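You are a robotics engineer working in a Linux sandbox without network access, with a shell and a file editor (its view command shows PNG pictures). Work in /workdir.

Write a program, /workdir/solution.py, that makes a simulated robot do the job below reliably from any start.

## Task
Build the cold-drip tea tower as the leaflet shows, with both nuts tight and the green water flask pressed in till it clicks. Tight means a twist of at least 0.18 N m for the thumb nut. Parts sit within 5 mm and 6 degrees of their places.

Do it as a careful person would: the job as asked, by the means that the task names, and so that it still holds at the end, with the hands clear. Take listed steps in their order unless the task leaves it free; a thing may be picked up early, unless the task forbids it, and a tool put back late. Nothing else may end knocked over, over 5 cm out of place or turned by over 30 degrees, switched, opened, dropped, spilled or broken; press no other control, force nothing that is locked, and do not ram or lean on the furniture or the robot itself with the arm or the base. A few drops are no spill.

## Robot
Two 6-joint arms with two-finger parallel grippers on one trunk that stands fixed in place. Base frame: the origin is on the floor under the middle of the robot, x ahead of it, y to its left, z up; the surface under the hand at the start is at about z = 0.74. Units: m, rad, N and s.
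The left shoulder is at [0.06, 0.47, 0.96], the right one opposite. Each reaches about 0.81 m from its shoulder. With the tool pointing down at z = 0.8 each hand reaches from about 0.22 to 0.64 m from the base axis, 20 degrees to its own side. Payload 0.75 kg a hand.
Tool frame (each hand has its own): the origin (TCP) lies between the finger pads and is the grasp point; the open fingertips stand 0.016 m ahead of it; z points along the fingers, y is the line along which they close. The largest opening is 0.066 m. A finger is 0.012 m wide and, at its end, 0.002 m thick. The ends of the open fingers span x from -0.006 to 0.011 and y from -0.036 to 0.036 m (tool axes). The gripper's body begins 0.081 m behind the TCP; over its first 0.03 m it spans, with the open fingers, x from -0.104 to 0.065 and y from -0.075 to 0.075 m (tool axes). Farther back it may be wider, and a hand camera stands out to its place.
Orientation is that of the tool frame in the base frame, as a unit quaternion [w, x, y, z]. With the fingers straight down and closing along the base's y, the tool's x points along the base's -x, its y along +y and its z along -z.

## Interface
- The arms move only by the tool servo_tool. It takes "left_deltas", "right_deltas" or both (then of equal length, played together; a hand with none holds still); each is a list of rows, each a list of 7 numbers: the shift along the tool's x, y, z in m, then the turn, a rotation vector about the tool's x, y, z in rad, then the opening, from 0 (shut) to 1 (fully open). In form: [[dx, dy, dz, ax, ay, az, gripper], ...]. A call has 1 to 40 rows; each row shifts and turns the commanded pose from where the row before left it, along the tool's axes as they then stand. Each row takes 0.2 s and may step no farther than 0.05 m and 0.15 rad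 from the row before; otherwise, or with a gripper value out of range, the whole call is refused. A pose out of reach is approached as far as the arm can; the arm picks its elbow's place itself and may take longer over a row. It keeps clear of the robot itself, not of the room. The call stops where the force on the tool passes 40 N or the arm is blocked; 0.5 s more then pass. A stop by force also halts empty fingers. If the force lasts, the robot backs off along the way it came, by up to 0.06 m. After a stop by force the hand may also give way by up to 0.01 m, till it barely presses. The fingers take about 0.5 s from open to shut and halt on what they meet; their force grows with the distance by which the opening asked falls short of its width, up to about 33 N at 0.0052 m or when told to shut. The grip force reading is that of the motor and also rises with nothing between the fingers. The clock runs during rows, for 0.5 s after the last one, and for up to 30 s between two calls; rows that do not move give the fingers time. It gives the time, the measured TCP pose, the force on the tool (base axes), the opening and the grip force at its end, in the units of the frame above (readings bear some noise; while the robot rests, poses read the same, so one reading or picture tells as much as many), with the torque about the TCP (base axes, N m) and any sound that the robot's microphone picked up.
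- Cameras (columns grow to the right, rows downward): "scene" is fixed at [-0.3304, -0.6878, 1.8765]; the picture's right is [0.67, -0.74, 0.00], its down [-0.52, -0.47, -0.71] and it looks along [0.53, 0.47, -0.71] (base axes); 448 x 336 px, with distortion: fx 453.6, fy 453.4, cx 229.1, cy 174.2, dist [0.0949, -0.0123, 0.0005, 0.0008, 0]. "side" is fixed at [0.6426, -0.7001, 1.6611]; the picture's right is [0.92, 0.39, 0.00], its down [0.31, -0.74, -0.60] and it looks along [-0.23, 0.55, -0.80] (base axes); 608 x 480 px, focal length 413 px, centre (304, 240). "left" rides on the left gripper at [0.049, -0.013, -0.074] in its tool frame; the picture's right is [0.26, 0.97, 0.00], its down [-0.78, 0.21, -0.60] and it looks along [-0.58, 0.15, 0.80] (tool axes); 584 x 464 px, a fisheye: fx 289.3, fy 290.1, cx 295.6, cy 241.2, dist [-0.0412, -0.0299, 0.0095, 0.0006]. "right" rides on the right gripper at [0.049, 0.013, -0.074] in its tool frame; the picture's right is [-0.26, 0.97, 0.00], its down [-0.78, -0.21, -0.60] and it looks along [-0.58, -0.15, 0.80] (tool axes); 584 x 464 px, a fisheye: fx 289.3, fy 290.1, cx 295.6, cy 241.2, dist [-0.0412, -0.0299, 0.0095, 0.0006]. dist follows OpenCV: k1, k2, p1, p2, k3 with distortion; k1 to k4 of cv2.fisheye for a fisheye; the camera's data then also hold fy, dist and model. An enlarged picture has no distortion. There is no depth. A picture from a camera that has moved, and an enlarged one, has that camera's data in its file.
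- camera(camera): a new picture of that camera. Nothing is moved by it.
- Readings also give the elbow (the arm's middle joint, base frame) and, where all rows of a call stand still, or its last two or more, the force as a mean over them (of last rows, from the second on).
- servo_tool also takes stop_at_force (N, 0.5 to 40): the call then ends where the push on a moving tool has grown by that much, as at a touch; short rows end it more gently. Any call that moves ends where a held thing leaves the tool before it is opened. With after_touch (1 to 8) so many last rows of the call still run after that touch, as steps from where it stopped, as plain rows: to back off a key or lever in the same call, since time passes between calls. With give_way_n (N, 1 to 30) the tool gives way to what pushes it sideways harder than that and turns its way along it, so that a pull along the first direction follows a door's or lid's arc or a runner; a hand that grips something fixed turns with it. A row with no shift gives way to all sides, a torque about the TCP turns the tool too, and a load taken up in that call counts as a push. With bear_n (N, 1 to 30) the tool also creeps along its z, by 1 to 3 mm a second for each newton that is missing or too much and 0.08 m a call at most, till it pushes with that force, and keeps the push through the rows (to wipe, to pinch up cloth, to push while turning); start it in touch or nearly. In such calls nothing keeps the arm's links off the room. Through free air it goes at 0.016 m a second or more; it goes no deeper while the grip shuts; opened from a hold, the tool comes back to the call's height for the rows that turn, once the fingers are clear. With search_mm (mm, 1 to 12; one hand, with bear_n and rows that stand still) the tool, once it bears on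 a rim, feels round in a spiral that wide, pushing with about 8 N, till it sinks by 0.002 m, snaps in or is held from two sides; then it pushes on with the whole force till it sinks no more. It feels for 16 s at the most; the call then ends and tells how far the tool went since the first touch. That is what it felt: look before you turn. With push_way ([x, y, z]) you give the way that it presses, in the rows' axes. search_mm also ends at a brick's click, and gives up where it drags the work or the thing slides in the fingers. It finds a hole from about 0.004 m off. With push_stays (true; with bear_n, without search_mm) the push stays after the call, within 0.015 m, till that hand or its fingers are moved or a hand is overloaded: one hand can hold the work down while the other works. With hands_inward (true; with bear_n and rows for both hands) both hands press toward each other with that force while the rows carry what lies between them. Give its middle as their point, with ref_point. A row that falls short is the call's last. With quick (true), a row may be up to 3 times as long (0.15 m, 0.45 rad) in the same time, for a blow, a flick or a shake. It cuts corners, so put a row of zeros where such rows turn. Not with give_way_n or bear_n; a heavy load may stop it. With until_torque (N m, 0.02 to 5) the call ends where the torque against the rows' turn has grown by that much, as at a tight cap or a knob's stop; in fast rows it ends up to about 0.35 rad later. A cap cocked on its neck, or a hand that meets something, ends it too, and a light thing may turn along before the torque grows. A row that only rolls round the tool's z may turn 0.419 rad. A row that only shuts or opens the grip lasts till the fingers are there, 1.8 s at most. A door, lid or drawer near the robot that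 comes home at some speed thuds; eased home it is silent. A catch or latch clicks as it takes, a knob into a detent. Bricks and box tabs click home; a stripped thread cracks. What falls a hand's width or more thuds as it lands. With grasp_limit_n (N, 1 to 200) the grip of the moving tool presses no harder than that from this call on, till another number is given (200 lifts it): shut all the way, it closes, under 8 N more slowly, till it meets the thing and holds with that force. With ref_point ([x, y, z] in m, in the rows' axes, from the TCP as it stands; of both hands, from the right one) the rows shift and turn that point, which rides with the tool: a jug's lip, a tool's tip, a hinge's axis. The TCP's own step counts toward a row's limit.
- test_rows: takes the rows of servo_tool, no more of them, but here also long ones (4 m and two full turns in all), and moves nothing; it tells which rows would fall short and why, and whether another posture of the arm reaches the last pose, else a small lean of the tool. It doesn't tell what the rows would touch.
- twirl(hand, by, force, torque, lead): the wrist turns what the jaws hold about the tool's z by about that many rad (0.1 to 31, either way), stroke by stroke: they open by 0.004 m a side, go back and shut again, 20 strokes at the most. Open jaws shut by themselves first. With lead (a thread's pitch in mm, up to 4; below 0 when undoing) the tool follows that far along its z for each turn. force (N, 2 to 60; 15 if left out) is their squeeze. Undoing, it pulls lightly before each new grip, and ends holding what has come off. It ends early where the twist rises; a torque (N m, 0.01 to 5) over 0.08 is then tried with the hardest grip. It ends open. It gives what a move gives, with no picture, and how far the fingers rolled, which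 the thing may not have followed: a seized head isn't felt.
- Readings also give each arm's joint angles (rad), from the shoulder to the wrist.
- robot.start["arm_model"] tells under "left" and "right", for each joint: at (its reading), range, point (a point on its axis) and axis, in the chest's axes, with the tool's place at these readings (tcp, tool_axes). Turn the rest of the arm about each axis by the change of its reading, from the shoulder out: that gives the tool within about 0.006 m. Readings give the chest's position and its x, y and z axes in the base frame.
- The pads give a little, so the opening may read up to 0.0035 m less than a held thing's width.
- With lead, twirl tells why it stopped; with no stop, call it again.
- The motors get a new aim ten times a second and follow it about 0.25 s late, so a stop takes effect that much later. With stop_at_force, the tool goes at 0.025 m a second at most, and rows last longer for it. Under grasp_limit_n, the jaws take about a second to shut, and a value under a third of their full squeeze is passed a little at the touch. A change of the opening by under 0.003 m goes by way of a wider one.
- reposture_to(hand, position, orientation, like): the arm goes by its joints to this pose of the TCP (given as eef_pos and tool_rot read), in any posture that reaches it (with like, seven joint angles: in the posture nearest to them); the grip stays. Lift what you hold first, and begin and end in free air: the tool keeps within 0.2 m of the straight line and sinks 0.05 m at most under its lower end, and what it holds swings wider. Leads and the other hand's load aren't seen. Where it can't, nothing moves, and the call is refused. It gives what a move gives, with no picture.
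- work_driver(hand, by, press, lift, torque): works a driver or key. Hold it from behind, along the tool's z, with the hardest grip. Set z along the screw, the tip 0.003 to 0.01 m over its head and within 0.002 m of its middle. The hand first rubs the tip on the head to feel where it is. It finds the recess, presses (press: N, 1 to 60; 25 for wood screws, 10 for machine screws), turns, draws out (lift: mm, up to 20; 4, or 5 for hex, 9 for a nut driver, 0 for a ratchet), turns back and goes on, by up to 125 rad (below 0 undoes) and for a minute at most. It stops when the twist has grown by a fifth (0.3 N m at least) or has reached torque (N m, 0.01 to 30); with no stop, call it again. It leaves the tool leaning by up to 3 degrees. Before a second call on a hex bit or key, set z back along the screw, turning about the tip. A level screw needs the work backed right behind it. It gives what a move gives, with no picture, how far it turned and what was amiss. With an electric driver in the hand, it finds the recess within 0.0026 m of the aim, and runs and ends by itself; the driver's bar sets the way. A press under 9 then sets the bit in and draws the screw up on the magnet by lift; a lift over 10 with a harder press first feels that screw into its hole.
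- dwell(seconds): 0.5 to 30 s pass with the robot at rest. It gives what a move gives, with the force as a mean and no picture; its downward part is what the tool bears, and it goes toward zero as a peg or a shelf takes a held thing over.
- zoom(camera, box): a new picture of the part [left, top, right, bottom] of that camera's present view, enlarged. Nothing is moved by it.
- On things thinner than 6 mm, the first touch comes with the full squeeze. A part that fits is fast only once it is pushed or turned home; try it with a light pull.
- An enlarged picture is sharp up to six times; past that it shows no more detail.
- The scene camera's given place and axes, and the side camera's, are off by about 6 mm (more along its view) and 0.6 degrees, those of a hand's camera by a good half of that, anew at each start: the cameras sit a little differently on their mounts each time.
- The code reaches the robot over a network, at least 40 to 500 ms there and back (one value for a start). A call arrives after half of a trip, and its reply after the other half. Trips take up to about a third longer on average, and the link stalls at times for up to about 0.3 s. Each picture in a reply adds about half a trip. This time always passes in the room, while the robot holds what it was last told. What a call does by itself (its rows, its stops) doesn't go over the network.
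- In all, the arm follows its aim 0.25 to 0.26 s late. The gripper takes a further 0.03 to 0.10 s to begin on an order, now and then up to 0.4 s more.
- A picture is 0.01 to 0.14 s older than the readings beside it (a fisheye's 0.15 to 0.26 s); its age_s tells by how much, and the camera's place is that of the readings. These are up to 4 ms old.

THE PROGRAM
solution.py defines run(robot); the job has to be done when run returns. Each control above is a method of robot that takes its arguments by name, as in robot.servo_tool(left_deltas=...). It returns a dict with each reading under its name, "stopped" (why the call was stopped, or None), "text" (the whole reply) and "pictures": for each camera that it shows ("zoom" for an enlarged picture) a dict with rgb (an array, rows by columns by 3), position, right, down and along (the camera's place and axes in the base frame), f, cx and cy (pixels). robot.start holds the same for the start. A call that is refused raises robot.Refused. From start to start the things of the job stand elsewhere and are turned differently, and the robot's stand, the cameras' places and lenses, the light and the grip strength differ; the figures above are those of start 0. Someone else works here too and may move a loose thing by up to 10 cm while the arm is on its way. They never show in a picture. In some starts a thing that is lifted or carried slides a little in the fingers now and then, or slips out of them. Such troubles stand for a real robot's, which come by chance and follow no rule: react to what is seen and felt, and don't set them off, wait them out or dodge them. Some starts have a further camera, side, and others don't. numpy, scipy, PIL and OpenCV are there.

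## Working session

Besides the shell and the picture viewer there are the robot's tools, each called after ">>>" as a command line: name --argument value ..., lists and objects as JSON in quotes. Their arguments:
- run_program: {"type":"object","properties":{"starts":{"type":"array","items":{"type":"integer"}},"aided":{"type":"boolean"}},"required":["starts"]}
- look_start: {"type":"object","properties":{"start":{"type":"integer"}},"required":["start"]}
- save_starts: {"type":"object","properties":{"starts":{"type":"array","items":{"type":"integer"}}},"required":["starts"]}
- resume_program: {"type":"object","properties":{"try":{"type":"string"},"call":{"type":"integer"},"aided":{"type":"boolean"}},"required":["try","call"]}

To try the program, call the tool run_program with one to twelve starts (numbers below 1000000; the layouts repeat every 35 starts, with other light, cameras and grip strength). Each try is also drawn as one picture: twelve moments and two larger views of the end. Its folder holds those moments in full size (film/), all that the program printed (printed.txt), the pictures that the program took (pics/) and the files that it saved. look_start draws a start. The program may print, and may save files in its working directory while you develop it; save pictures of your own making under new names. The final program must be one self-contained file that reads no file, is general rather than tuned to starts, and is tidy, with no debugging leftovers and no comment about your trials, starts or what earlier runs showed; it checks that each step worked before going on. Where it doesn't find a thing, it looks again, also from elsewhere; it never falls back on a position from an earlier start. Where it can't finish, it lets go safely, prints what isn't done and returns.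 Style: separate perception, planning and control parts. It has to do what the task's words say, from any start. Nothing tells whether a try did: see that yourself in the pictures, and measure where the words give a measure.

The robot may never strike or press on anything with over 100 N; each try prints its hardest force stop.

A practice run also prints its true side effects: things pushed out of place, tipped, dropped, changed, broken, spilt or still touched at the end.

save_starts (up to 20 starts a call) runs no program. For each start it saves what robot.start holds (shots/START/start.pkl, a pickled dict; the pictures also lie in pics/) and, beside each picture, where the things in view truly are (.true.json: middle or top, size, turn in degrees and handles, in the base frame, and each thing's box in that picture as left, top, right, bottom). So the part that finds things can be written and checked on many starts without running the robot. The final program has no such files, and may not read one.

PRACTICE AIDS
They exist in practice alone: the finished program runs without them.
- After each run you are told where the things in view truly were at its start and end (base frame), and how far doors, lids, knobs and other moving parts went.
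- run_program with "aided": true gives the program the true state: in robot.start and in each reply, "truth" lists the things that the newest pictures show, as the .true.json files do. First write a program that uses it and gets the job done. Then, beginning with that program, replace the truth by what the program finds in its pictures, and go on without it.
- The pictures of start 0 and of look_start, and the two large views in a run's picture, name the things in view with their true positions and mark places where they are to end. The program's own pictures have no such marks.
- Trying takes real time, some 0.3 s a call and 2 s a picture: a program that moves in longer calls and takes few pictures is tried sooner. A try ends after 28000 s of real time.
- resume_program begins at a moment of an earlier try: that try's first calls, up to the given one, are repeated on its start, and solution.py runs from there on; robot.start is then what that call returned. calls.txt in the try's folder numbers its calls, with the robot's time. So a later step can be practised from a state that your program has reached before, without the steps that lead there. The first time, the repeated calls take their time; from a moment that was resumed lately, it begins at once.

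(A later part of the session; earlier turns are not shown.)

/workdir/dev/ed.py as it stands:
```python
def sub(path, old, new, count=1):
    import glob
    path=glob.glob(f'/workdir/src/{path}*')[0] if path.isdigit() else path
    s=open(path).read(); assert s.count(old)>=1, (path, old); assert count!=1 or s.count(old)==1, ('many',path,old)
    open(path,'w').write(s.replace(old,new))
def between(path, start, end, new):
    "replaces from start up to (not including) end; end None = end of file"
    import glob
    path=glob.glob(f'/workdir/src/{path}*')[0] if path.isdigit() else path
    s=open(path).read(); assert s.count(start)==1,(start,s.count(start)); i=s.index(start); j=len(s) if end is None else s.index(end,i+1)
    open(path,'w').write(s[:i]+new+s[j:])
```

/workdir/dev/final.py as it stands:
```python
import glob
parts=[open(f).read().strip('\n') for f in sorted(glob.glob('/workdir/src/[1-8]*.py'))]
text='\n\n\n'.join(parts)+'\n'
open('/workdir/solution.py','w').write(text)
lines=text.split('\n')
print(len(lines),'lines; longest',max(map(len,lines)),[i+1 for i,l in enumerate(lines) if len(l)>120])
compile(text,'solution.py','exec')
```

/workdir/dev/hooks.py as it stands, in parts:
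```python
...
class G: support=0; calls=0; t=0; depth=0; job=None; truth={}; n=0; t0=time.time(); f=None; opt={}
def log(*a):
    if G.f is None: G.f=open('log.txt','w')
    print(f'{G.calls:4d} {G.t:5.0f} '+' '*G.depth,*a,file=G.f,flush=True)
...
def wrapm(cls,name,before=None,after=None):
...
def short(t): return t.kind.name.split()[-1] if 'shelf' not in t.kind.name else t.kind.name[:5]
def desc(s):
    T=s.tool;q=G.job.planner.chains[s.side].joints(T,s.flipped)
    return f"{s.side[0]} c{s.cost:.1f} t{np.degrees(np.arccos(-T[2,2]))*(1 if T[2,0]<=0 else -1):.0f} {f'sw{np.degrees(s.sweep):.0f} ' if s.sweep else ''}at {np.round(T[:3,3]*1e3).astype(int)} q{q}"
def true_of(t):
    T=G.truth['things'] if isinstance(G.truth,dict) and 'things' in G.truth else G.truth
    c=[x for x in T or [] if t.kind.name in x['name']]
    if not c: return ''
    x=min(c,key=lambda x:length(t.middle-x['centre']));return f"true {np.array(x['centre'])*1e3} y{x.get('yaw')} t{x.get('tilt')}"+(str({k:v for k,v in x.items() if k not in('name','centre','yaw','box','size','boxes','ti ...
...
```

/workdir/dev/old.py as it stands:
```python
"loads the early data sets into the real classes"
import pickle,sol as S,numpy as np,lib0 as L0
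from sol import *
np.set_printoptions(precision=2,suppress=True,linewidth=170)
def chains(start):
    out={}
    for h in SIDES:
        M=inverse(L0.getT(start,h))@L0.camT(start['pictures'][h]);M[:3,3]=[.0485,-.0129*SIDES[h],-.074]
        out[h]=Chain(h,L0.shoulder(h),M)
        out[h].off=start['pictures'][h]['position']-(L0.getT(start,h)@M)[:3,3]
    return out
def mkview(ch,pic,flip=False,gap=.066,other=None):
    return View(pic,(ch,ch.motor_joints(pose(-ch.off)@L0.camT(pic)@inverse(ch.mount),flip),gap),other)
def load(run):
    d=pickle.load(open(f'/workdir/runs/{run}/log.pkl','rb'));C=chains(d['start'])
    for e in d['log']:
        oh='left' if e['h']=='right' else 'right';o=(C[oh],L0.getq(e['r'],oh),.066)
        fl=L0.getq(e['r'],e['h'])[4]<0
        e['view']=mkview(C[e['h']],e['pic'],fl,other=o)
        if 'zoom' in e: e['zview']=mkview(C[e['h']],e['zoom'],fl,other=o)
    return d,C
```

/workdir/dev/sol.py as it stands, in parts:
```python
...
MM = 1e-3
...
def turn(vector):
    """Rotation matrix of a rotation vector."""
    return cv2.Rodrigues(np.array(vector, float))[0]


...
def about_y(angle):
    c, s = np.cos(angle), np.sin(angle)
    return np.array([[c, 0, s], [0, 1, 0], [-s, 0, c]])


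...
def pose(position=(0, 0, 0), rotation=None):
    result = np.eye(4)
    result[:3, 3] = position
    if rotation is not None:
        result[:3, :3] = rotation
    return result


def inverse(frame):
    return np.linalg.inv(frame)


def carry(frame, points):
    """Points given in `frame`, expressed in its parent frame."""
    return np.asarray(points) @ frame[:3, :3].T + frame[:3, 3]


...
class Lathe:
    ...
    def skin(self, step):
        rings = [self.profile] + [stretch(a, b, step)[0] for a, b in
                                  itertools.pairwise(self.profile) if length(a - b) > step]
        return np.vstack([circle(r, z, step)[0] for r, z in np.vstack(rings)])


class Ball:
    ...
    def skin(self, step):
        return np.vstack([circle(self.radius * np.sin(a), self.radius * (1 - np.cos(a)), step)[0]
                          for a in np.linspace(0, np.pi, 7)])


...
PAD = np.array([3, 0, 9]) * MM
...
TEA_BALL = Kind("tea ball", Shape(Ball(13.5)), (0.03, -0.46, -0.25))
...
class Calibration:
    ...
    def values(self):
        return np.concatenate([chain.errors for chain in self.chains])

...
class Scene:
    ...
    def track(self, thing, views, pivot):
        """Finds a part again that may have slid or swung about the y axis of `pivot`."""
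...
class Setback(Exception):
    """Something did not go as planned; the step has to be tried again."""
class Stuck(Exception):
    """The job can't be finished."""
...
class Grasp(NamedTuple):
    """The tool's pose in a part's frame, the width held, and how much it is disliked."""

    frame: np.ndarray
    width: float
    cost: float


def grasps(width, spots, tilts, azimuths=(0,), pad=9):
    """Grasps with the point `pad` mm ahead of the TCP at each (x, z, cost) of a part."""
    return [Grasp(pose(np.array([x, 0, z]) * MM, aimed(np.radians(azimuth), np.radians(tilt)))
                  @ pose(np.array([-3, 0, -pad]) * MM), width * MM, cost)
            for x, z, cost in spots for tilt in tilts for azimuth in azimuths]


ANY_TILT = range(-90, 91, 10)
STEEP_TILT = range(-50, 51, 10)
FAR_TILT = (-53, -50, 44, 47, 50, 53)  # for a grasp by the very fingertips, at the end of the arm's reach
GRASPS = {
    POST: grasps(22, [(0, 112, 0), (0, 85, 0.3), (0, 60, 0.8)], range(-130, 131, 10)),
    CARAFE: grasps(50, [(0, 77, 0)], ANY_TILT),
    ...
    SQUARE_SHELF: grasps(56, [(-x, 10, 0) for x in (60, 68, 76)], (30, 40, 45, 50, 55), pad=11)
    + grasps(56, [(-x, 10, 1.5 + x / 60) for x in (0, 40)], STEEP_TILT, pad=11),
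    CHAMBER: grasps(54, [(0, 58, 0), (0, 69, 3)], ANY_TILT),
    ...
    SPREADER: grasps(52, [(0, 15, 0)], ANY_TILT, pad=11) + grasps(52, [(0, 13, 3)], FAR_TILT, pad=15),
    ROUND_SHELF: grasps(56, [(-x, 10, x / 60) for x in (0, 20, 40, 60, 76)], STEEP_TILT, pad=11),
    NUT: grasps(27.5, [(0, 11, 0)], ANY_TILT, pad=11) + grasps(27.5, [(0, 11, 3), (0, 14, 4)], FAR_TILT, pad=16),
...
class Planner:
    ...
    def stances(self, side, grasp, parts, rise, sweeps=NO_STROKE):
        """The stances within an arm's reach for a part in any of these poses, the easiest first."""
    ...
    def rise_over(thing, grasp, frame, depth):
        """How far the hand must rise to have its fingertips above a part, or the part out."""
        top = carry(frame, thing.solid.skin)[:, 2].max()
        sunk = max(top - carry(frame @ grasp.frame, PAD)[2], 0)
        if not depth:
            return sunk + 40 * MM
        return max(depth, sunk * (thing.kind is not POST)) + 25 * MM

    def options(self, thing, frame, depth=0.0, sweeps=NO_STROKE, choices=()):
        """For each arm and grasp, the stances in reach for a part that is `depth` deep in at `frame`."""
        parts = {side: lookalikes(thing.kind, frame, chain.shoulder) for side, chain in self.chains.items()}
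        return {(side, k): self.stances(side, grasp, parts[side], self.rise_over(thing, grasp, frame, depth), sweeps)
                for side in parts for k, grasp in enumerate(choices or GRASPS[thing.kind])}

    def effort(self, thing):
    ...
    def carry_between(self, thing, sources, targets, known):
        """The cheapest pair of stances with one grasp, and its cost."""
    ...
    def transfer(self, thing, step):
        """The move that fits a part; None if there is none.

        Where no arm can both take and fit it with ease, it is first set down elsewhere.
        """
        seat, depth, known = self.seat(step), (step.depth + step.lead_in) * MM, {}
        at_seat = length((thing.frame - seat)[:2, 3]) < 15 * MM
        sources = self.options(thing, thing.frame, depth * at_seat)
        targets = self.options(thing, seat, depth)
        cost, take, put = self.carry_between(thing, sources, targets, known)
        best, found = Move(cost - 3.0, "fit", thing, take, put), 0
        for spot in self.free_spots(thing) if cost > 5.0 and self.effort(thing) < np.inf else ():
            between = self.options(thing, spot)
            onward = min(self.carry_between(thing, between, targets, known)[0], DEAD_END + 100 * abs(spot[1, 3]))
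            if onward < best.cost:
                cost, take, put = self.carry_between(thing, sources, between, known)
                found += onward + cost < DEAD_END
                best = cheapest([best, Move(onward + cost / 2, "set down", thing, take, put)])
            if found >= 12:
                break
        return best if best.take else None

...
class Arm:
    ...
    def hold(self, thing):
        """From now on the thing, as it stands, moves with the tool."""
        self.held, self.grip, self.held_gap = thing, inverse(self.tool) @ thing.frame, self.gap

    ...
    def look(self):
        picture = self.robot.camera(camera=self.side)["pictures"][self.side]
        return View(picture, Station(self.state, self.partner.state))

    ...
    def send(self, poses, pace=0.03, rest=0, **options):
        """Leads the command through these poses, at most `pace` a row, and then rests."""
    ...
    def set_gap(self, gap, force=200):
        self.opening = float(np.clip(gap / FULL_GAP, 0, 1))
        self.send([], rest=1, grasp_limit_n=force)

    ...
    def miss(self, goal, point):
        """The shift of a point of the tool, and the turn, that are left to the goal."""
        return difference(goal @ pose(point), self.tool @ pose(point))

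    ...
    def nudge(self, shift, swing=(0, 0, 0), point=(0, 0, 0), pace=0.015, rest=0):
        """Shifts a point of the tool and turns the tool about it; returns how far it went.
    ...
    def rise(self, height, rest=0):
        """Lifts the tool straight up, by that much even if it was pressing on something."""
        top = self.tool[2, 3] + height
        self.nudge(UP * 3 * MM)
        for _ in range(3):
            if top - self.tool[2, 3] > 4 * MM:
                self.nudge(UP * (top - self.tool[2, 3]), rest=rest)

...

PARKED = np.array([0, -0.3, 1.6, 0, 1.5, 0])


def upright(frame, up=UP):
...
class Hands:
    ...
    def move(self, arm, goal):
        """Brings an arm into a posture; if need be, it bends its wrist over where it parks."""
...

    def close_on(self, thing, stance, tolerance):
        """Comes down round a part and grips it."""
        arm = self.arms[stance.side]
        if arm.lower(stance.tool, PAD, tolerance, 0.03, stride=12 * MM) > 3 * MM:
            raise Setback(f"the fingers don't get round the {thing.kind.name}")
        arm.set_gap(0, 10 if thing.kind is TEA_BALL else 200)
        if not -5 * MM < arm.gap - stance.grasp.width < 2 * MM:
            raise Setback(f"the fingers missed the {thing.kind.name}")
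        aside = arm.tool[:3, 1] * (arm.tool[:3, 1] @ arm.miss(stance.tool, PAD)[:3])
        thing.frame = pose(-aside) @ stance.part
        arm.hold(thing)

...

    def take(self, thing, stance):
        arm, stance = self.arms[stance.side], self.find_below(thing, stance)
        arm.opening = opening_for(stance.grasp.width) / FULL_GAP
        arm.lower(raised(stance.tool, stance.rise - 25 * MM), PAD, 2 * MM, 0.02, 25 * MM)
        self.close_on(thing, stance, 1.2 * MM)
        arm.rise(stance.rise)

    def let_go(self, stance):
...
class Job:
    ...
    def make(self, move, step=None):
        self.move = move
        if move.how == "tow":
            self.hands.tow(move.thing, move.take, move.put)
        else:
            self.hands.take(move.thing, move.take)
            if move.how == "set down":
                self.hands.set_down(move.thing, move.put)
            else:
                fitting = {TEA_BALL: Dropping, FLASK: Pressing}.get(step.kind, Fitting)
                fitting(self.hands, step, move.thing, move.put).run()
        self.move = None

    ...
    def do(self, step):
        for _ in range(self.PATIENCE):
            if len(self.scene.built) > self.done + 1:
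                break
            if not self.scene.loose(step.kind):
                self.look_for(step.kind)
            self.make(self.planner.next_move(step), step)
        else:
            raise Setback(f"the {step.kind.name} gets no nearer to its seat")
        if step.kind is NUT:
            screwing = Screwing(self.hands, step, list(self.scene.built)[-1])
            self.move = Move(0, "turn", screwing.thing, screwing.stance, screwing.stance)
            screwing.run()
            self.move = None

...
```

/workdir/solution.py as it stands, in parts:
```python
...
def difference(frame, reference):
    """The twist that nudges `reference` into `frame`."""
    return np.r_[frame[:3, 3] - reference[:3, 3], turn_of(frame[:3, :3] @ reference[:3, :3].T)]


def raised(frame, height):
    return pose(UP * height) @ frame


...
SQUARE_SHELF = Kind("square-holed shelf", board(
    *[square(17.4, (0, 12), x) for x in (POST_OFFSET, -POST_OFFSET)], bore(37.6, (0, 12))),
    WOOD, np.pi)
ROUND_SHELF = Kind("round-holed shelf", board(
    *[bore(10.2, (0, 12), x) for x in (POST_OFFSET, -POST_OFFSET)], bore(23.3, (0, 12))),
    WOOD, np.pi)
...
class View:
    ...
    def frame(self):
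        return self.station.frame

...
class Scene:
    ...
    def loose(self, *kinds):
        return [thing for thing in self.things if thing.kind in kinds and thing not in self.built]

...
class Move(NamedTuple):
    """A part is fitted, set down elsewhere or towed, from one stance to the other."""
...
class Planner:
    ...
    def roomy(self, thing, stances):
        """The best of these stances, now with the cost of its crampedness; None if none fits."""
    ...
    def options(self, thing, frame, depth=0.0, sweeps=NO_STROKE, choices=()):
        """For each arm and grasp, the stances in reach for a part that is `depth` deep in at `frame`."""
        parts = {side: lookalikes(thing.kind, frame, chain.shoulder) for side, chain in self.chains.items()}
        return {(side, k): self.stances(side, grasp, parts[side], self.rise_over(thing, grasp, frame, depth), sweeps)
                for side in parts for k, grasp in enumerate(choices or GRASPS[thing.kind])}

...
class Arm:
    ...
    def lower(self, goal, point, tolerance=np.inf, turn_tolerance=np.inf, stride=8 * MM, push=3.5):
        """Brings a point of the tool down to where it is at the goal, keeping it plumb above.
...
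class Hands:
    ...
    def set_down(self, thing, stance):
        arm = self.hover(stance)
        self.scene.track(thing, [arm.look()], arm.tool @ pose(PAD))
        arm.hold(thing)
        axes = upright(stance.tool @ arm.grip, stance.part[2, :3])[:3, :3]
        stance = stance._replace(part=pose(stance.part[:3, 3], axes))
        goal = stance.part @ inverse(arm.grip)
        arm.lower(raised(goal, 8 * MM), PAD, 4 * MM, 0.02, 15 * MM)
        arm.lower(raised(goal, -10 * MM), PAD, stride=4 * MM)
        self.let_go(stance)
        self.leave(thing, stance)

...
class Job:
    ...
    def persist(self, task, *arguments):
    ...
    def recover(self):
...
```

```bash
cd /workdir; cat dev/hooks.py; cat > /tmp/e3.py <<'EOF'
from ed import *
sub('50','''    """The tool's pose in a part's frame, the width held, and how much it is disliked."""

    frame: np.ndarray
    width: float
    cost: float


def grasps(width, spots, tilts, azimuths=(0,), pad=9):''','''    """The tool's pose in a part's frame, the width held, and how much it is disliked.

    To be held flatter than the table allows, a part may swing down by `droop` as it is lifted.
    """

    frame: np.ndarray
    width: float
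    cost: float
    droop: float

    def drooped(self):
        return self._replace(frame=self.frame @ pose(PAD, about_y(-self.droop)) @ pose(-PAD), droop=0.0)


def grasps(width, spots, tilts, azimuths=(0,), pad=9, droop=0):''')
sub('50','''* MM), width * MM, cost)
''','''* MM), width * MM, cost, np.radians(droop))
''')
sub('50','''GRASPS = {
''','''FLAT_GRASPS = grasps(56, [(-76, 10, 1.2), (-68, 10, 1.4)], (45, 50, 55), pad=11, droop=20)  # of a shelf, for a far tower
GRASPS = {
''')
sub('50','''for x in (0, 40)], STEEP_TILT, pad=11),''','''for x in (0, 40)], STEEP_TILT, pad=11) + FLAT_GRASPS,''')
sub('50','''for x in (0, 20, 40, 60, 76)], STEEP_TILT, pad=11),''','''for x in (0, 20, 40, 60, 76)], (*STEEP_TILT, 55), pad=11)
    + [grasp._replace(cost=grasp.cost + 1.2) for grasp in FLAT_GRASPS],''')
sub('50','''            return sunk + 40 * MM
''','''            return sunk + 40 * MM + 160 * MM * grasp.droop
''')
sub('50','''        return {(side, k): self.stances(side, grasp, parts[side], self.rise_over(thing, grasp, frame, depth), sweeps)
                for side in parts for k, grasp in enumerate(choices or GRASPS[thing.kind])}
''','''        choices = [grasp.drooped() if depth and grasp.droop else grasp for grasp in choices or GRASPS[thing.kind]]
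        return {(side, k): self.stances(side, grasp, parts[side], self.rise_over(thing, grasp, frame, depth), sweeps)
                for side in parts for k, grasp in enumerate(choices)}
''')
sub('50','''        cost, take, put = self.carry_between(thing, sources, targets, known)
        best, found =''','''        if not any(targets.values()):
            raise Stuck(f"no arm reaches the seat of the {thing.kind.name}")
        cost, take, put = self.carry_between(thing, sources, targets, known)
        best, found =''')
sub('65','''    def close_on(self, thing, stance, tolerance):''','''    def close_on(self, thing, stance, tolerance, force=200):''')
sub('65','''        arm.set_gap(0, 10 if thing.kind is TEA_BALL else 200)
''','''        arm.set_gap(0, force)
''')
sub('65','''    def take(self, thing, stance):
''','''    def take(self, thing, stance, droop):
''')
sub('65','''        self.close_on(thing, stance, 1.2 * MM)
        arm.rise(stance.rise)
''','''        self.close_on(thing, stance, 1.2 * MM, HINGE_GRIP if droop else 10 if thing.kind is TEA_BALL else 200)
        if droop:
            self.lift_by_one_end(thing, stance)
        else:
            arm.rise(stance.rise)

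    def lift_by_one_end(self, thing, stance):
        """Lets a shelf swing between the fingers while its far end stays on the table; then grips it firmly."""
        arm = self.arms[stance.side]
        lever = carry(stance.tool, PAD) - carry(stance.part, (thing.solid.skin[:, 0].max(), 0, 0))
        for share in (1 / 3, 2 / 3, 1, 1):
            shift = turn(stance.part[:3, 1] * stance.grasp.droop * share) @ lever - lever
            arm.nudge(arm.miss(pose(shift) @ stance.tool, PAD)[:3], point=PAD)
        arm.send([], rest=4, grasp_limit_n=200)
        thing.frame = arm.tool @ inverse(stance.grasp.drooped().frame)
        arm.hold(thing)
        arm.rise(stance.rise - shift[2], rest=3)
        self.scene.track(thing, [arm.look()], arm.tool @ pose(PAD))
        arm.hold(thing)
''')
sub('65','''PARKED = np.array([0, -0.3, 1.6, 0, 1.5, 0])
''','''PARKED = np.array([0, -0.3, 1.6, 0, 1.5, 0])
HINGE_GRIP = 2.0  # N: bears one end of a shelf, but lets it swing
''')
sub('70','''            self.hands.take(move.thing, move.take)
''','''            self.hands.take(move.thing, move.take, move.take.grasp.droop > move.put.grasp.droop)
''')
sub('70','''            raise Setback(f"the {step.kind.name} gets no nearer to its seat")''','''            raise Stuck(f"the {step.kind.name} gets no nearer to its seat")''')
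EOF
./q /tmp/e3.py; (./p dev/offline.py 27 4 & sleep 1; ./q dev/offline.py 30 14; wait)
```

```text
"development instruments: logs, overlays, checkpoints"
import os
os.environ['OMP_NUM_THREADS']=os.environ['OPENBLAS_NUM_THREADS']='1'
import sys, time, pickle, json, functools, traceback, shutil, numpy as np, cv2
import sol as S, draw, util
from sol import *
cv2.setNumThreads(1)
np.set_printoptions(precision=1,suppress=True,linewidth=200)
class G: support=0; calls=0; t=0; depth=0; job=None; truth={}; n=0; t0=time.time(); f=None; opt={}
def log(*a):
    if G.f is None: G.f=open('log.txt','w')
    print(f'{G.calls:4d} {G.t:5.0f} '+' '*G.depth,*a,file=G.f,flush=True)
class Proxy:
    def __init__(s,r): s.r=r;s.start=r.start;s.Refused=r.Refused
    def __getattr__(s,n):
        def f(**k):
            G.calls+=1
            try: r=getattr(s.r,n)(**k)
            except s.r.Refused as e: log('REFUSED',n,e);raise
            G.t=r.get('time',G.t)
            extra=[l for l in r['text'].split('\n') if l and not l.startswith(('left_','right_','chest','time','truth','left joints allow','right joints allow','stops so far'))]
            if n not in('camera','zoom') and (extra or r['stopped']): log('TEXT',n,r['stopped'],extra)
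            if 'truth' in r: G.truth=r['truth']
            G.last=r
            return r
        return f
def wrapm(cls,name,before=None,after=None):
    if not hasattr(cls,name): return
    old=getattr(cls,name)
    @functools.wraps(old)
    def f(*a,**k):
        if before: before(*a,**k)
        G.depth+=1
        try: r=old(*a,**k)
        except Setback as e:
            if not hasattr(e,'seen'): e.seen=1;log('SETBACK',name,e)
            raise
        finally: G.depth-=1
        if after: after(r,*a,**k)
        return r
    setattr(cls,name,f)
def state(job):
    sc=job.scene
    return dict(things=[(t.kind.name,t.frame) for t in sc.things],built={sc.things.index(t):f for t,f in sc.built.items()},
        furniture=[(p.solid.corners,p.frame) for p in sc.furniture],cal=(sc.calibration.mean,sc.calibration.information),
        arms={h:dict({k:v for k,v in a.__dict__.items() if k not in('robot','chain','held','partner')},chain=(a.chain.mount,a.chain.errors,a.chain.shoulder),held=sc.things.index(a.held) if a.held in sc.things else None) for h,a in job.hands.arms.items()},
        mat=sc.mat and sc.mat.corners,calls=G.calls,extra={k:v for k,v in job.__dict__.items() if isinstance(v,(int,float,str,set))})
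def restore(st,robot=None):
    K={k.name:k for k in STOCK};things=[Thing(K[n],f) for n,f in st['things']]
    def init(a,robot,h):
        d=dict(st['arms'][h]);m,e,sh=d.pop('chain');a.lead=np.zeros(6);a.extra_sag=np.zeros(6);a.adrift=True;a.held_gap=0;a.__dict__.update(d);a.robot=robot;a.chain=Chain(h,sh,m);a.chain.errors=np.r_[e,np.zeros(len(a.chain.errors)-len(e))]
        a.held=None if d['held'] is None else things[d['held']]
    old=Arm.__init__;Arm.__init__=init
    try: job=Job(robot)
    finally: Arm.__init__=old
    sc=job.scene;sc.things=things;sc.built={things[i]:st['built'][i] if isinstance(st['built'],dict) else things[i].frame for i in st['built']};sc.furniture=[Placed(Hull(c/MM),f) for c,f in st['furniture']]
    sc.calibration.mean,sc.calibration.information=st['cal'];job.__dict__.update(st['extra']);G.calls=st['calls']
    if st.get('mat') is not None: sc.mat=Hull(st['mat']/MM)
    elif sc.built: x,y=list(sc.built)[0].frame[:2,3]/MM;sc.mat=box((x-250,750),(max(y-640,-580),min(y+640,580)),(0,2000))
    return job
def packviews(views):
    sts=list(dict.fromkeys(v.station for v in views))
    return dict(stations=[(s.chain.side,s.q,s.gap,s.other[1],s.other[2]) for s in sts],
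      views=[(sts.index(v.station),cv2.imencode('.jpg',v.rgb,[1,97,cv2.IMWRITE_JPEG_SAMPLING_FACTOR,cv2.IMWRITE_JPEG_SAMPLING_FACTOR_444])[1],v.focal,v.centre+.5,v.fisheye) for v in views])
def unpackviews(d,job):
    C={h:a.chain for h,a in job.hands.arms.items()};O={'left':'right','right':'left'}
    sts=[Station((C[h],q,g),(C[O[h]],q2,g2)) for h,q,g,q2,g2 in d['stations']]
    return [View(dict(rgb=cv2.imdecode(j,1),f=f[0],fy=f[1],cx=c[0],cy=c[1],dist=k,model='fisheye' if k is not None else None),sts[i]) for i,j,f,c,k in d['views']]
def record(tag,views,**k):
    os.makedirs('m',exist_ok=True);G.n+=1
    pickle.dump(dict(state=state(G.job),views=packviews(views),truth=G.truth,**k),open(f'm/{G.calls:04d}_{tag}.pkl','wb'))
def load(path):
    d=pickle.load(open(path,'rb'));job=restore(d['state']);return d,job,unpackviews(d['views'],job)
def checkpoint(tag):
    os.makedirs('ck',exist_ok=True);pickle.dump(state(G.job),open(f'ck/{G.calls}.pkl','wb'));log('CHECKPOINT',tag,f'real {time.time()-G.t0:.0f} cpu {time.process_time():.0f} {time.strftime("%H:%M")}')
def short(t): return t.kind.name.split()[-1] if 'shelf' not in t.kind.name else t.kind.name[:5]
def desc(s):
    T=s.tool;q=G.job.planner.chains[s.side].joints(T,s.flipped)
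    return f"{s.side[0]} c{s.cost:.1f} t{np.degrees(np.arccos(-T[2,2]))*(1 if T[2,0]<=0 else -1):.0f} {f'sw{np.degrees(s.sweep):.0f} ' if s.sweep else ''}at {np.round(T[:3,3]*1e3).astype(int)} q{q}"
def true_of(t):
    T=G.truth['things'] if isinstance(G.truth,dict) and 'things' in G.truth else G.truth
    c=[x for x in T or [] if t.kind.name in x['name']]
    if not c: return ''
    x=min(c,key=lambda x:length(t.middle-x['centre']));return f"true {np.array(x['centre'])*1e3} y{x.get('yaw')} t{x.get('tilt')}"+(str({k:v for k,v in x.items() if k not in('name','centre','yaw','box','size','boxes','tilt','foot_top_z')} or ''))
def install():
    pass
    wrapm(Job,'do',lambda j,st,*a:checkpoint(f'STEP {st.kind.name}'))
    wrapm(Scene,'take_stock',lambda s,v:record('stock',v),lambda r,s,v:log('missing',[k.name for k in s.missing()]))
    wrapm(Job,'make',lambda j,m,*a:log('plan',m.how,short(m.thing),desc(m.take),'>',desc(m.put)))
    def c0(s,t,v,*a,**k):
        G.before=t.frame
        if s.built and len(v)==1 and not getattr(G,'lock',0): record('confirm_'+short(t),v,thing=(t.kind.name,t.frame))
    wrapm(Scene,'confirm',c0,lambda r,s,t,v,*a,**k:log('confirm',short(t),r,f'{G.support:.2f}',difference(t.frame,G.before)*1e3,t.middle*1e3))
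    def s0(s,v,*a,**k):
        if s.built: record('search',v,args=a,kw=k)
    wrapm(Scene,'review',s0)
    wrapm(Scene,'search',None,lambda r,s,*a,**k:s.built and log('search',[(short(t),t.middle*1e3,int(np.degrees(np.arccos(t.frame[2,2]*.999999)))) for t in r]))
    wrapm(Fit,'support',None,lambda r,*a:setattr(G,'support',r))
    def m0(s,t,v,*a,**k): G.before=t.frame;record('tower_'+short(t),v,thing=s.things.index(t),args=a,kw=k)
    wrapm(Scene,'measure_at_tower',m0)
    wrapm(Fitting,'measure',None,lambda r,f,*a,**k:log('measure',short(f.thing),f'{G.support:.2f}','change',difference(f.thing.frame,G.before)*1e3,'off seat',difference(f.thing.frame,f.seat())*1e3,true_of(f.thing)))
    wrapm(Arm,'lower',None,lambda r,a,g,p,*x,**k:log('lower',a.side[0],'miss',a.miss(g,p)*1e3,'F',a.force))
    def bf(r,s,a,m): G.seg=getattr(G,'seg',[])+[(m*100,r*100)]
    wrapm(Screwing,'beyond_friction',None,bf)
    def sk(r,s,a,st): x=np.array(G.seg).round().astype(int).T;G.seg=[];log('stroke',round(np.degrees(st)),round(np.degrees(r[0])),'slip'*bool(r[1]),f'gap {s.arm.held_gap*1e3:.1f} left {s.left*1e3:.1f}','M',x[0],'net',x[1],true_of(s.thing))
    wrapm(Screwing,'stroke',None,sk)
    wrapm(Planner,'turning',None,lambda r,*a:log('turning',desc(r)))
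    wrapm(Arm,'square_up',None,lambda r,a,g,p,*x,**k:log('square',a.side[0],'miss',a.miss(g,p)*1e3))
    wrapm(Arm,'set_gap',None,lambda r,a,*x,**k:log('gap',a.side[0],x,f'{a.gap*1e3:.1f}'))
    wrapm(Arm,'travel',None,lambda r,a,p,*x,**k:log('travel',a.side[0],len(p),'dq',(a.q-p[-1])*1e3))
    wrapm(Arm,'_reposture',None,lambda r,a,q:log('reposture',a.side[0],'dq',(a.q-q)*1e3))
    wrapm(Arm,'nudge',None,lambda r,a,w,sw=(0,0,0),*x,**k:log('. nudge',a.side[0],w@about_z(a.q[0])*1e3,np.array(sw)*1e3 if np.any(sw) else '','went',r@about_z(a.q[0])*1e3,'F',a.force@about_z(a.q[0]),f'{a.borne:.1f}'))
def st_done(job): return job.done or len(job.scene.built)-1
def run(robot,resume=None,body=None):
    shutil.copy('/workdir/dev/sol.py','sol_used.py');install();robot=Proxy(robot)
    G.job=job=restore(pickle.load(open(resume,'rb')),robot) if resume else Job(robot)
    if resume and job.scene.built: job.take_stock=lambda:0;job.done=st_done(job)
    try: body(job) if body else job.run()
    except BaseException: log(traceback.format_exc());print(traceback.format_exc()[-600:])
    checkpoint('END')
def resync(job,calls):
    "for a resume at a moment without its own checkpoint"
    G.calls=calls
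    for a in job.hands.arms.values():
        a.held=None;a._read(a.robot.start);a.command=a.chain.motor_pose(a.q-a._sag(a.q));a.adrift=True;a.opening=min(1,a.gap/FULL_GAP)
def locked(cls,name):
    import fcntl,ctypes
    old=getattr(cls,name)
    def f(*a,**k):
        if getattr(G,'lock',0): return old(*a,**k)
        with open(f'/tmp/heavy{os.getpid()%2}.lock','w') as h:
            fcntl.flock(h,fcntl.LOCK_EX);G.lock=1
            try: return old(*a,**k)
            finally: G.lock=0;ctypes.CDLL(None).malloc_trim(0)
    setattr(cls,name,f)
30 33s post:[s post l 0.7 t0>0.6 t0[40 28]][r 2.4 t50>0.4 t-40] post:[l 1.5 t-10>1.6 t80F] funn:[l 0.9 t60F>2.2 t60] shel:[s helf r 0.9 t20>1.0 t20[39 11]][r 1.6 t55F>0.8 t55]
27 47s post:[s ball l 0.3 t0>0.4 t0[38 49]][s post l 0.6 t0>0.8 t0[52 16]][r 1.4 t30>0.4 t-60] shel:[s helf r 1.0 t30>1.0 t30[47  5]][l 1.2 t50>0.6 t70] shel:[s helf r 0.8 t20>0.9 t20[40  8]][l 1.1 t50>0.5 t70]
14 35s post:[l 1.4 t-20>1.4 t70] shel:[r 1.3 t55>0.9 t75] spre:[s ader r 0.5 t20>0.6 t20[37  8]][l 0.7 t50>0.5 t50] shel:[s helf r 1.0 t30>1.4 t30[37 12]][l 1.2 t55>0.8 t55] drip:[s pper r 0.1 t-40>0.4 t-40[35  4]][l 0.5 t50>0.8 t50] lid:[s  lid r 0.2 t10>0.3 t10[36  4]][l 0.6 t60F>0.4 t60]
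4 102s post:[s nnel l 0.5 t10>0.5 t10[47 48]][s post l 0.8 t10>0.7 t10[39 14]][r 0.9 t20>0.3 t-70] post:[s post l 1.3 t30>1.0 t30[40 11]][r 0.9 t20>0.5 t-70] cara:[s rafe l 0.2 t20>0.2 t20[36 -4]][r 0.2 t-60>0.8 t-60] funn:[s nnel l 0.3 t0>0.3 t0[36  4]][r 0.9 t50>0.8 t50] cham:[s mber l 0.2 t10>0.1 t10[36  4]][r 0.4 t-60>0.5 t-60] shel:[r 2.0 t55F>0.5 t55]
```

```bash
cd /workdir; cat > /tmp/e4.py <<'EOF'
from ed import *
sub('65','''        goal = stance.part @ inverse(arm.grip)
        arm.lower(raised(goal, 8 * MM), PAD, 4 * MM, 0.02, 15 * MM)
''','''        goal = stance.tool if stance.grasp.droop else stance.part @ inverse(arm.grip)
        arm.lower(raised(goal, 8 * MM), PAD, 4 * MM, 0.02, 15 * MM)
''')
EOF
./q /tmp/e4.py; cat > dev/pivot.py <<'EOF'
import hooks
from hooks import *
def body(job):
    def after(r,h,t,st):
        arm=h.arms[st.side];log('PIVOT',S.HINGE_GRIP,'in hand',difference(inverse(st.grasp.drooped().frame),arm.grip)*1e3,f'tilt {np.degrees(np.arcsin(t.frame[2,0])):.1f} gap {arm.gap*1e3:.1f} f {G.last[st.side+"_grasp_force"] if st.side+"_grasp_force" in G.last else ""} sup {G.support:.2f}',true_of(t))
    wrapm(Hands,'lift_by_one_end',None,after)
    job.persist(job.take_stock)
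    P,H=job.planner,job.hands
    for f in (2,1,3.5,6):
        S.HINGE_GRIP=f
        takes=[(s,t) for t in job.scene.loose(SQUARE_SHELF,ROUND_SHELF) for o in P.options(t,t.frame,choices=FLAT_GRASPS[:3]).values() if (s:=P.roomy(t,o))]
        if not takes: log('none');break
        s,t=min(takes,key=lambda x:x[0].cost)
        log('try',short(t),desc(s));job.move=Move(0,'set down',t,s,s)
        try:
            H.take(t,s,True);H.set_down(t,s);log('DOWN',true_of(t))
        except Setback as e:
            log('SB',e)
            if isinstance(e,Lost): job.lost=e.thing
            job.recover()
    print('ok')
EOF
./p -c "import pivot"; printf "import sys; sys.path.insert(0,'/workdir/dev')\nimport hooks,pivot\ndef run(robot): hooks.run(robot,body=pivot.body)\n" > solution.py
```

```text
(no output)
```

>>> run_program --starts '[27,62,30]' --aided true

```text
start 27: the program ran to its end; ended at 93 s after 52 calls; force stops 0; side effects: none; picture: runs/043_start27/film.png
truly, at the start (base frame, m): tower post middle [0.489, 0.139, 0.751], turned -92.0 degrees; tower post middle [0.57, 0.204, 0.751], turned -94.0 degrees; square-holed shelf middle [0.591, -0.143, 0.746], turned 1.0 degrees; round-holed shelf middle [0.587, -0.257, 0.746], turned -1.0 degrees; glass carafe middle [0.691, 0.283, 0.782], turned -170.0 degrees; china funnel middle [0.473, 0.398, 0.75], turned -102.0 degrees; leaf chamber middle [0.628, 0.387, 0.777], turned -6.0 degrees; tall sieve middle [0.392, 0.299, 0.769], turned -44.0 degrees; rolled tea ball middle [0.41, 0.062, 0.754], turned 19.0 degrees; drip spreader middle [0.62, -0.413, 0.748], turned 111.0 degrees; brass dripper middle [0.438, -0.184, 0.76], turned -145.0 degrees; walnut lid middle [0.49, -0.391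, 0.753], turned 110.0 degrees; thumb nut middle [0.362, 0.198, 0.753], turned -18.0 degrees; thumb nut middle [0.369, -0.226, 0.753], turned -100.0 degrees; green water flask middle [0.779, -0.304, 0.784], turned 90.0 degrees; tiny dish middle [0.41, -0.075, 0.746], turned -90.0 degrees
truly, at the end (base frame, m): tower post middle [0.489, 0.139, 0.751], turned -92.0 degrees; tower post middle [0.57, 0.204, 0.751], turned -94.0 degrees; square-holed shelf middle [0.591, -0.143, 0.746], turned 1.0 degrees; round-holed shelf middle [0.587, -0.257, 0.746], turned -1.0 degrees; glass carafe middle [0.691, 0.283, 0.782], turned -170.0 degrees; china funnel middle [0.473, 0.398, 0.75], turned -102.0 degrees; leaf chamber middle [0.628, 0.387, 0.777], turned -6.0 degrees; tall sieve middle [0.392, 0.299, 0.769], turned -44.0 degrees; rolled tea ball middle [0.41, 0.062, 0.754], turned 19.0 degrees; drip spreader middle [0.62, -0.413, 0.748], turned 111.0 degrees; brass dripper middle [0.438, -0.184, 0.76], turned -145.0 degrees; walnut lid middle [0.49, -0.391, 0.753], turned 110.0 degrees; thumb nut middle [0.362, 0.198, 0.753], turned -18.0 degrees; thumb nut middle [0.369, -0.226, 0.753], turned -100.0 degrees; green water flask middle [0.779, -0.304, 0.784], turned 90.0 degrees
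ok

start 62: the program ran to its end; ended at 105 s after 52 calls; force stops 0; side effects: none; picture: runs/043_start62/film.png
truly, at the start (base frame, m): tower post middle [0.489, 0.138, 0.751], turned -92.0 degrees; tower post middle [0.57, 0.204, 0.751], turned -94.0 degrees; square-holed shelf middle [0.591, -0.143, 0.746], turned 1.0 degrees; round-holed shelf middle [0.587, -0.257, 0.746], turned -1.0 degrees; glass carafe middle [0.691, 0.283, 0.782], turned -170.0 degrees; china funnel middle [0.473, 0.398, 0.75], turned -102.0 degrees; leaf chamber middle [0.628, 0.387, 0.777], turned -6.0 degrees; tall sieve middle [0.392, 0.299, 0.769], turned -44.0 degrees; rolled tea ball middle [0.41, 0.062, 0.754], turned 18.0 degrees; drip spreader middle [0.619, -0.413, 0.748], turned 111.0 degrees; brass dripper middle [0.438, -0.184, 0.76], turned -145.0 degrees; walnut lid middle [0.49, -0.391, 0.753], turned 110.0 degrees; thumb nut middle [0.362, 0.198, 0.753], turned -18.0 degrees; thumb nut middle [0.369, -0.226, 0.753], turned -100.0 degrees; green water flask middle [0.779, -0.304, 0.784], turned 90.0 degrees; tiny dish middle [0.41, -0.075, 0.746], turned -90.0 degrees
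truly, at the end (base frame, m): tower post middle [0.489, 0.138, 0.751], turned -92.0 degrees; tower post middle [0.57, 0.204, 0.751], turned -94.0 degrees; square-holed shelf middle [0.591, -0.143, 0.746], turned 1.0 degrees; round-holed shelf middle [0.587, -0.257, 0.746], turned -1.0 degrees; glass carafe middle [0.691, 0.283, 0.782], turned -170.0 degrees; china funnel middle [0.473, 0.398, 0.75], turned -102.0 degrees; leaf chamber middle [0.628, 0.387, 0.777], turned -6.0 degrees; tall sieve middle [0.392, 0.299, 0.769], turned -44.0 degrees; rolled tea ball middle [0.41, 0.062, 0.754], turned 18.0 degrees; drip spreader middle [0.619, -0.413, 0.748], turned 111.0 degrees; brass dripper middle [0.438, -0.184, 0.76], turned -145.0 degrees; walnut lid middle [0.49, -0.391, 0.753], turned 110.0 degrees; thumb nut middle [0.362, 0.198, 0.753], turned -18.0 degrees; thumb nut middle [0.369, -0.226, 0.753], turned -100.0 degrees; green water flask middle [0.779, -0.304, 0.784], turned 90.0 degrees
ok

start 30: the program ran to its end; ended at 253 s after 195 calls; force stops 0; side effects: none; picture: runs/043_start30/film.png
truly, at the start (base frame, m): tower post middle [0.557, 0.101, 0.751], turned -92.0 degrees; tower post middle [0.561, 0.183, 0.751], turned -87.0 degrees; square-holed shelf middle [0.535, -0.213, 0.746], turned 1.0 degrees; round-holed shelf middle [0.594, -0.317, 0.746], turned -170.0 degrees; glass carafe middle [0.634, 0.259, 0.782], turned -79.0 degrees; china funnel middle [0.469, 0.282, 0.75], turned -106.0 degrees; leaf chamber middle [0.579, 0.384, 0.777], turned -86.0 degrees; tall sieve middle [0.436, 0.374, 0.769], turned 95.0 degrees; rolled tea ball middle [0.371, -0.224, 0.754], turned -60.0 degrees; drip spreader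 middle [0.504, -0.437, 0.748], turned -23.0 degrees; brass dripper middle [0.389, -0.321, 0.76], turned -103.0 degrees; walnut lid middle [0.606, -0.46, 0.753], turned -93.0 degrees; thumb nut middle [0.38, -0.031, 0.753], turned 37.0 degrees; thumb nut middle [0.448, -0.057, 0.753], turned 146.0 degrees; green water flask middle [0.749, -0.369, 0.784], turned 69.0 degrees; tiny dish middle [0.41, -0.125, 0.746], turned -90.0 degrees
truly, at the end (base frame, m): tower post middle [0.557, 0.101, 0.751], turned -92.0 degrees; tower post middle [0.561, 0.183, 0.751], turned -87.0 degrees; square-holed shelf middle [0.535, -0.218, 0.746], turned -2.0 degrees; round-holed shelf middle [0.594, -0.317, 0.746], turned -170.0 degrees; glass carafe middle [0.634, 0.259, 0.782], turned -79.0 degrees; china funnel middle [0.469, 0.282, 0.75], turned -106.0 degrees; leaf chamber middle [0.579, 0.384, 0.777], turned -86.0 degrees; tall sieve middle [0.436, 0.374, 0.769], turned 95.0 degrees; rolled tea ball middle [0.371, -0.224, 0.754], turned -60.0 degrees; drip spreader middle [0.504, -0.437, 0.748], turned -23.0 degrees; brass dripper middle [0.389, -0.321, 0.76], turned -103.0 degrees; walnut lid middle [0.606, -0.46, 0.753], turned -93.0 degrees; thumb nut middle [0.38, -0.031, 0.753], turned 37.0 degrees; thumb nut middle [0.448, -0.057, 0.753], turned 146.0 degrees; green water flask middle [0.749, -0.369, 0.784], turned 69.0 degrees; tiny dish middle [0.41, -0.125, 0.746], turned -90.0 degrees
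ok
```

```bash
cd /workdir; cp /tmp/solution_041.py solution.py; for r in runs/042_*; do echo $r; grep -E "PIVOT|DOWN|SB|try|none|TEXT|Trace|confirm" $r/log.txt | cut -c1-230; done
```

```text
runs/042_*grep: runs/042_*/log.txt: No such file or directory
```

```bash
cd /workdir; for r in runs/043_*; do echo $r; grep -E "PIVOT|DOWN|SB|try|none|TEXT|Trace|confirm" $r/log.txt | cut -c1-230; done; grep -n "" runs/043_start30/log.txt | sed -n '/try/,/DOWN/p' | head -50 | cut -c1-170
```

```text
runs/043_start27
  52    92  none
runs/043_start30
  52    87  try squar r c1.4 t50 at [ 458 -210  760] q[ 0.8  0.7  2.1  1.2 -0.6 -0.5]
  56   122  confirm squar True 0.73 [ 1.  -1.  -0.  -0.1 -0.1  1.8] [ 541.2 -209.6  746.2]
  74   140  PIVOT 2 in hand [ 3.6  0.5 -2.9  0.2 20.1 -8. ] tilt -19.9 gap 55.2 f  sup 0.81 true [ 545. -213.  818.] y0.0 t20
  91   156  confirm squar True 0.75 [ 1.2 -2.9  0.  -0.1 -0.1 -0.1] [ 541.4 -211.5  746.2]
  91   156  DOWN true [ 535. -215.  746.] y-1.0 t0
  91   156  try squar r c1.3 t50 at [ 459 -211  760] q[ 0.8  0.7  2.   1.2 -0.6 -0.5]
  93   158  confirm squar True 0.73 [-0.1 -0.1 -0.  -0.1 -0.1  1.1] [ 541.2 -211.6  746.2]
 110   173  PIVOT 1 in hand [ 3.4  0.7 -3.1  1.3 19.  -7. ] tilt -19.6 gap 55.3 f  sup 0.80 true [ 546. -214.  819.] y-1.0 t20
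 126   189  confirm squar True 0.73 [-0.  -0.9 -0.  -0.1 -0.2 22.3] [ 541.3 -212.4  746.2]
 126   189  DOWN true [ 535. -216.  746.] y0.0 t0
 126   189  try squar r c1.4 t50 at [ 459 -212  760] q[ 0.8  0.7  2.1  1.2 -0.6 -0.5]
 128   190  confirm squar True 0.73 [-0.2 -0.  -0.  -0.1 -0.1  1.2] [ 541.2 -212.4  746.2]
 145   206  PIVOT 3.5 in hand [  3.6   1.   -2.2  -9.6  21.5 -10.4] tilt -19.6 gap 55.3 f  sup 0.82 true [ 547. -215.  818.] y-1.0 t20
 161   221  confirm squar True 0.73 [-0.1 -0.6 -0.  -0.1 -0.1  3.1] [ 541.3 -213.   746.2]
 161   221  DOWN true [ 535. -216.  746.] y-2.0 t0
 161   221  try squar r c1.2 t55 at [ 458 -211  759] q[ 0.8  0.7  2.1  1.2 -0.7 -0.4]
 163   223  confirm squar True 0.70 [-0.   0.1 -0.  -0.1 -0.1  0.3] [ 541.3 -212.9  746.2]
 179   238  PIVOT 6 in hand [ 0.8 -0.9  3.3  4.4 13.7  0.9] tilt -20.9 gap 55.4 f  sup 0.90 true [ 541. -221.  816.] y-3.0 t21
 195   253  confirm squar True 0.70 [-0.  -1.2 -0.  -0.1 -0.2  1.8] [ 541.2 -214.3  746.2]
 195   253  DOWN true [ 535. -218.  746.] y-2.0 t0
runs/043_start62
  52   105  none
30:  52    87  try squar r c1.4 t50 at [ 458 -210  760] q[ 0.8  0.7  2.1  1.2 -0.6 -0.5]
31:  54   120   reposture r dq [ -3.5   3.1   3.2  21.    8.1 -17.5]
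32:  55   122  travel r 2 dq [ 1.3  4.9  4.4 -9.7 -2.  15.7]
33:  56   122  confirm squar True 0.73 [ 1.  -1.  -0.  -0.1 -0.1  1.8] [ 541.2 -209.6  746.2]
34:  57   124   . nudge r [  1.2  -1.8 -22.3]  went [  1.2  -1.6 -21.1] F [-3.   0.4  1.8] 1.0
35:  58   124   . nudge r [ 0.   0.  -1.2]  went [ 1.3 -1.  -0.9] F [0.1 0.1 0.7] 0.7
36:  58   124  lower r miss [-1.5 -0.3 -0.4 -1.4  1.8  0.4] F [0.  0.2 0.7]
37:  59   125   . nudge r [ -1.2   0.9 -12. ]  went [ -1.3   0.1 -11.1] F [ 0.5 -0.5  2. ] 2.2
38:  60   126   . nudge r [  0.1   0.8 -12. ]  went [ -1.5   0.1 -11.7] F [-2.8 -0.2  1.3] 0.5
39:  61   127   . nudge r [  1.6   0.7 -12. ]  went [  1.4   1.1 -11.8] F [-2.1 -0.7  1.3] 0.6
40:  62   128   . nudge r [  0.   0. -12.]  went [ -0.1   0.5 -12.2] F [-2.5  0.1  2.2] 1.3
41:  63   128   . nudge r [  0.3  -1.  -12. ]  went [  1.4  -0.9 -12.1] F [-2.2  0.8  2.4] 1.5
42:  64   129   . nudge r [ -1.1  -0.  -12. ]  went [ -1.1  -0.1 -11.7] F [-1.4 -0.3  2.5] 1.9
43:  65   130   . nudge r [ 0.   0.  -1.3]  went [ 0.  -0.1 -1.3] F [-2.5  0.3  2.8] 1.7
44:  65   130  lower r miss [-0.1  0.   0.   3.1 -8.3 -3. ] F [-2.  -1.6  2.8]
45:  66   132  gap r (0, 2) 55.7
46:  67   133   . nudge r [ 1.4 -1.2 19.4]  went [ 2.  -0.2 16.6] F [ 2.1  0.2 -2.7] -1.9
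47:  68   134   . nudge r [ 2.7 -4.3 21.8]  went [ 3.6 -3.8 21.4] F [-0.5  0.1 -4.1] -4.3
48:  69   135   . nudge r [ 4.1 -5.2 18.6]  went [ 4.3 -6.7 17. ] F [-0.9  0.5 -3.2] -3.5
49:  70   136   . nudge r [-0.2  1.5  1.7]  went [0.3 0.5 2.7] F [ 4.   0.3 -2.6] -1.5
50:  72   138   . nudge r [0. 0. 3.]  went [-0.6  0.   2. ] F [ 1.8 -0.8 -3.9] -3.3
51:  73   140   . nudge r [ 0.   0.  37.9]  went [ 3.6  0.2 39.1] F [ 0.1  0.2 -2.6] -2.6
52:  74   140  PIVOT 2 in hand [ 3.6  0.5 -2.9  0.2 20.1 -8. ] tilt -19.9 gap 55.2 f  sup 0.81 true [ 545. -213.  818.] y0.0 t20
53:  75   141  travel r 1 dq [ -7.8  -0.4  -6.5  15.2   7.6 -17.5]
54:  77   143   . nudge r [  0.6   3.5 -15. ]  went [  0.2   4.3 -13.1] F [ 1.5 -0.8  0.7] 1.1
55:  78   144   . nudge r [  0.   0. -15.]  went [ -0.4   0.8 -17.1] F [-0.7  0.2  0.8] 0.6
56:  79   144   . nudge r [  0.   0. -15.] [ -4.8  -2.3 -24. ] went [ -0.3   0.3 -13.4] F [-3.1 -0.4  1.5] 0.6
57:  80   145   . nudge r [  1.   -1.9 -15. ]  went [  1.5  -0.8 -14.4] F [-2.   0.7  2.6] 1.9
58:  81   146   . nudge r [  0.   0. -15.]  went [  1.6  -0.6 -14.4] F [-2.9  1.3  2.5] 1.3
59:  82   147   . nudge r [ -2.1  -0.5 -15. ]  went [ -2.2  -0.8 -15.3] F [1.6 0.6 2. ] 2.6
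60:  83   148   . nudge r [ 0.   0.  -1.3]  went [-1.2 -0.9 -1.8] F [-2.8  0.7  1.9] 0.7
61:  83   148  lower r miss [ 0.1  1.7  0.5  0.3 10.7 -0.5] F [-2.4 -1.6  1.9]
62:  84   149   . nudge r [ 0.  0. -4.]  went [-0.1  0.1 -4.5] F [-3.2  1.   2. ] 0.6
63:  85   150   . nudge r [ 0.  0. -4.]  went [ 0.8 -0.6 -3. ] F [-4.   2.   5.3] 3.5
64:  86   150   . nudge r [ 0.  0. -4.]  went [ 1.5 -0.8 -0.1] F [-5.3  1.9  9. ] 6.6
65:  86   150  lower r miss [-2.4  1.  -9.8 -0.8 16.8 -4.4] F [-5.  -2.6  9. ]
66:  87   152  . nudge r [0.  0.  4.5]  went [-1.4 -0.3  0.1] F [ 2.6 -1.1 -3.5] -2.3
67:  88   152  gap r (0.066,) 66.2
68:  89   153  . nudge r [0. 0. 3.]  went [-0.4 -0.4  3.1] F [ 2.3  0.1 -4.2] -3.3
69:  90   156  . nudge r [ 0.   0.  93.5]  went [ 1.2 -0.1 91.9] F [ 1.2  0.  -2.5] -2.3
70:  91   156  confirm squar True 0.75 [ 1.2 -2.9  0.  -0.1 -0.1 -0.1] [ 541.4 -211.5  746.2]
71:  91   156  DOWN true [ 535. -215.  746.] y-1.0 t0
72:  91   156  try squar r c1.3 t50 at [ 459 -211  760] q[ 0.8  0.7  2.   1.2 -0.6 -0.5]
73:  92   158  travel r 1 dq [  2.9   7.4  -8.6  14.5  -5.7 -14.8]
74:  93   158  confirm squar True 0.73 [-0.1 -0.1 -0.  -0.1 -0.1  1.1] [ 541.2 -211.6  746.2]
75:  94   159   . nudge r [ -1.1  -0.4 -23.6]  went [ -0.9   0.2 -21.8] F [0.9 0.  0.6] 0.8
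76:  95   160   . nudge r [ 0.   0.  -1.8]  went [-0.9 -0.5 -2.5] F [-3.3 -0.9  1.6] 0.8
77:  95   160  lower r miss [ 0.5  0.5  0.7  7.7 -4.9  5.7] F [-1.6 -3.   1.6]
78:  96   160   . nudge r [  0.7  -0.  -12. ]  went [  0.8   0.4 -11.3] F [-2.7 -1.1  2. ] 1.3
79:  97   161   . nudge r [  0.   0. -12.]  went [  0.2   0.3 -12.6] F [-1.8 -0.1  1.3] 0.7
```

```bash
cd /workdir; cat > /tmp/e5.py <<'EOF'
from ed import *
sub('50','''FLAT_GRASPS = grasps(56, [(-76, 10, 1.2), (-68, 10, 1.4)], (45, 50, 55), pad=11, droop=20)  # of a shelf, for a far tower
''','''FLAT_GRASPS = [grasp for droop, cost in ((20, 1.2), (30, 3))  # of a shelf, for a tower that stands far off
               for grasp in grasps(56, [(-70, 10, cost)], (45, 50, 55), pad=11, droop=droop)]
''')
sub('65','HINGE_GRIP = 2.0','HINGE_GRIP = 4.0')
sub('65','''    def take(self, thing, stance, droop):
''','''    def take(self, thing, stance, drooping):
''')
sub('65','''HINGE_GRIP if droop else 10 if thing.kind is TEA_BALL else 200)
        if droop:''','''HINGE_GRIP if drooping else 10 if thing.kind is TEA_BALL else 200)
        if drooping:''')
EOF
./q /tmp/e5.py; (./p dev/offline.py 27 & sleep 1; ./q dev/offline.py 30; wait) ; ./q dev/final.py
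```

```text
30 33s post:[s post l 0.7 t0>0.6 t0[40 28]][r 2.4 t50>0.4 t-40] post:[l 1.5 t-10>1.6 t80F] funn:[l 0.9 t60F>2.2 t60] shel:[s helf r 0.9 t20>1.0 t20[39 11]][r 1.6 t55F>0.8 t55]
27 45s post:[s ball l 0.3 t0>0.4 t0[38 49]][s post l 0.6 t0>0.8 t0[52 16]][r 1.4 t30>0.4 t-60] shel:[s helf r 1.0 t30>1.0 t30[47  5]][l 1.2 t50>0.6 t70] shel:[s helf r 0.8 t20>0.9 t20[40  8]][l 1.2 t55>0.5 t75]
2904 lines; longest 120 []
```

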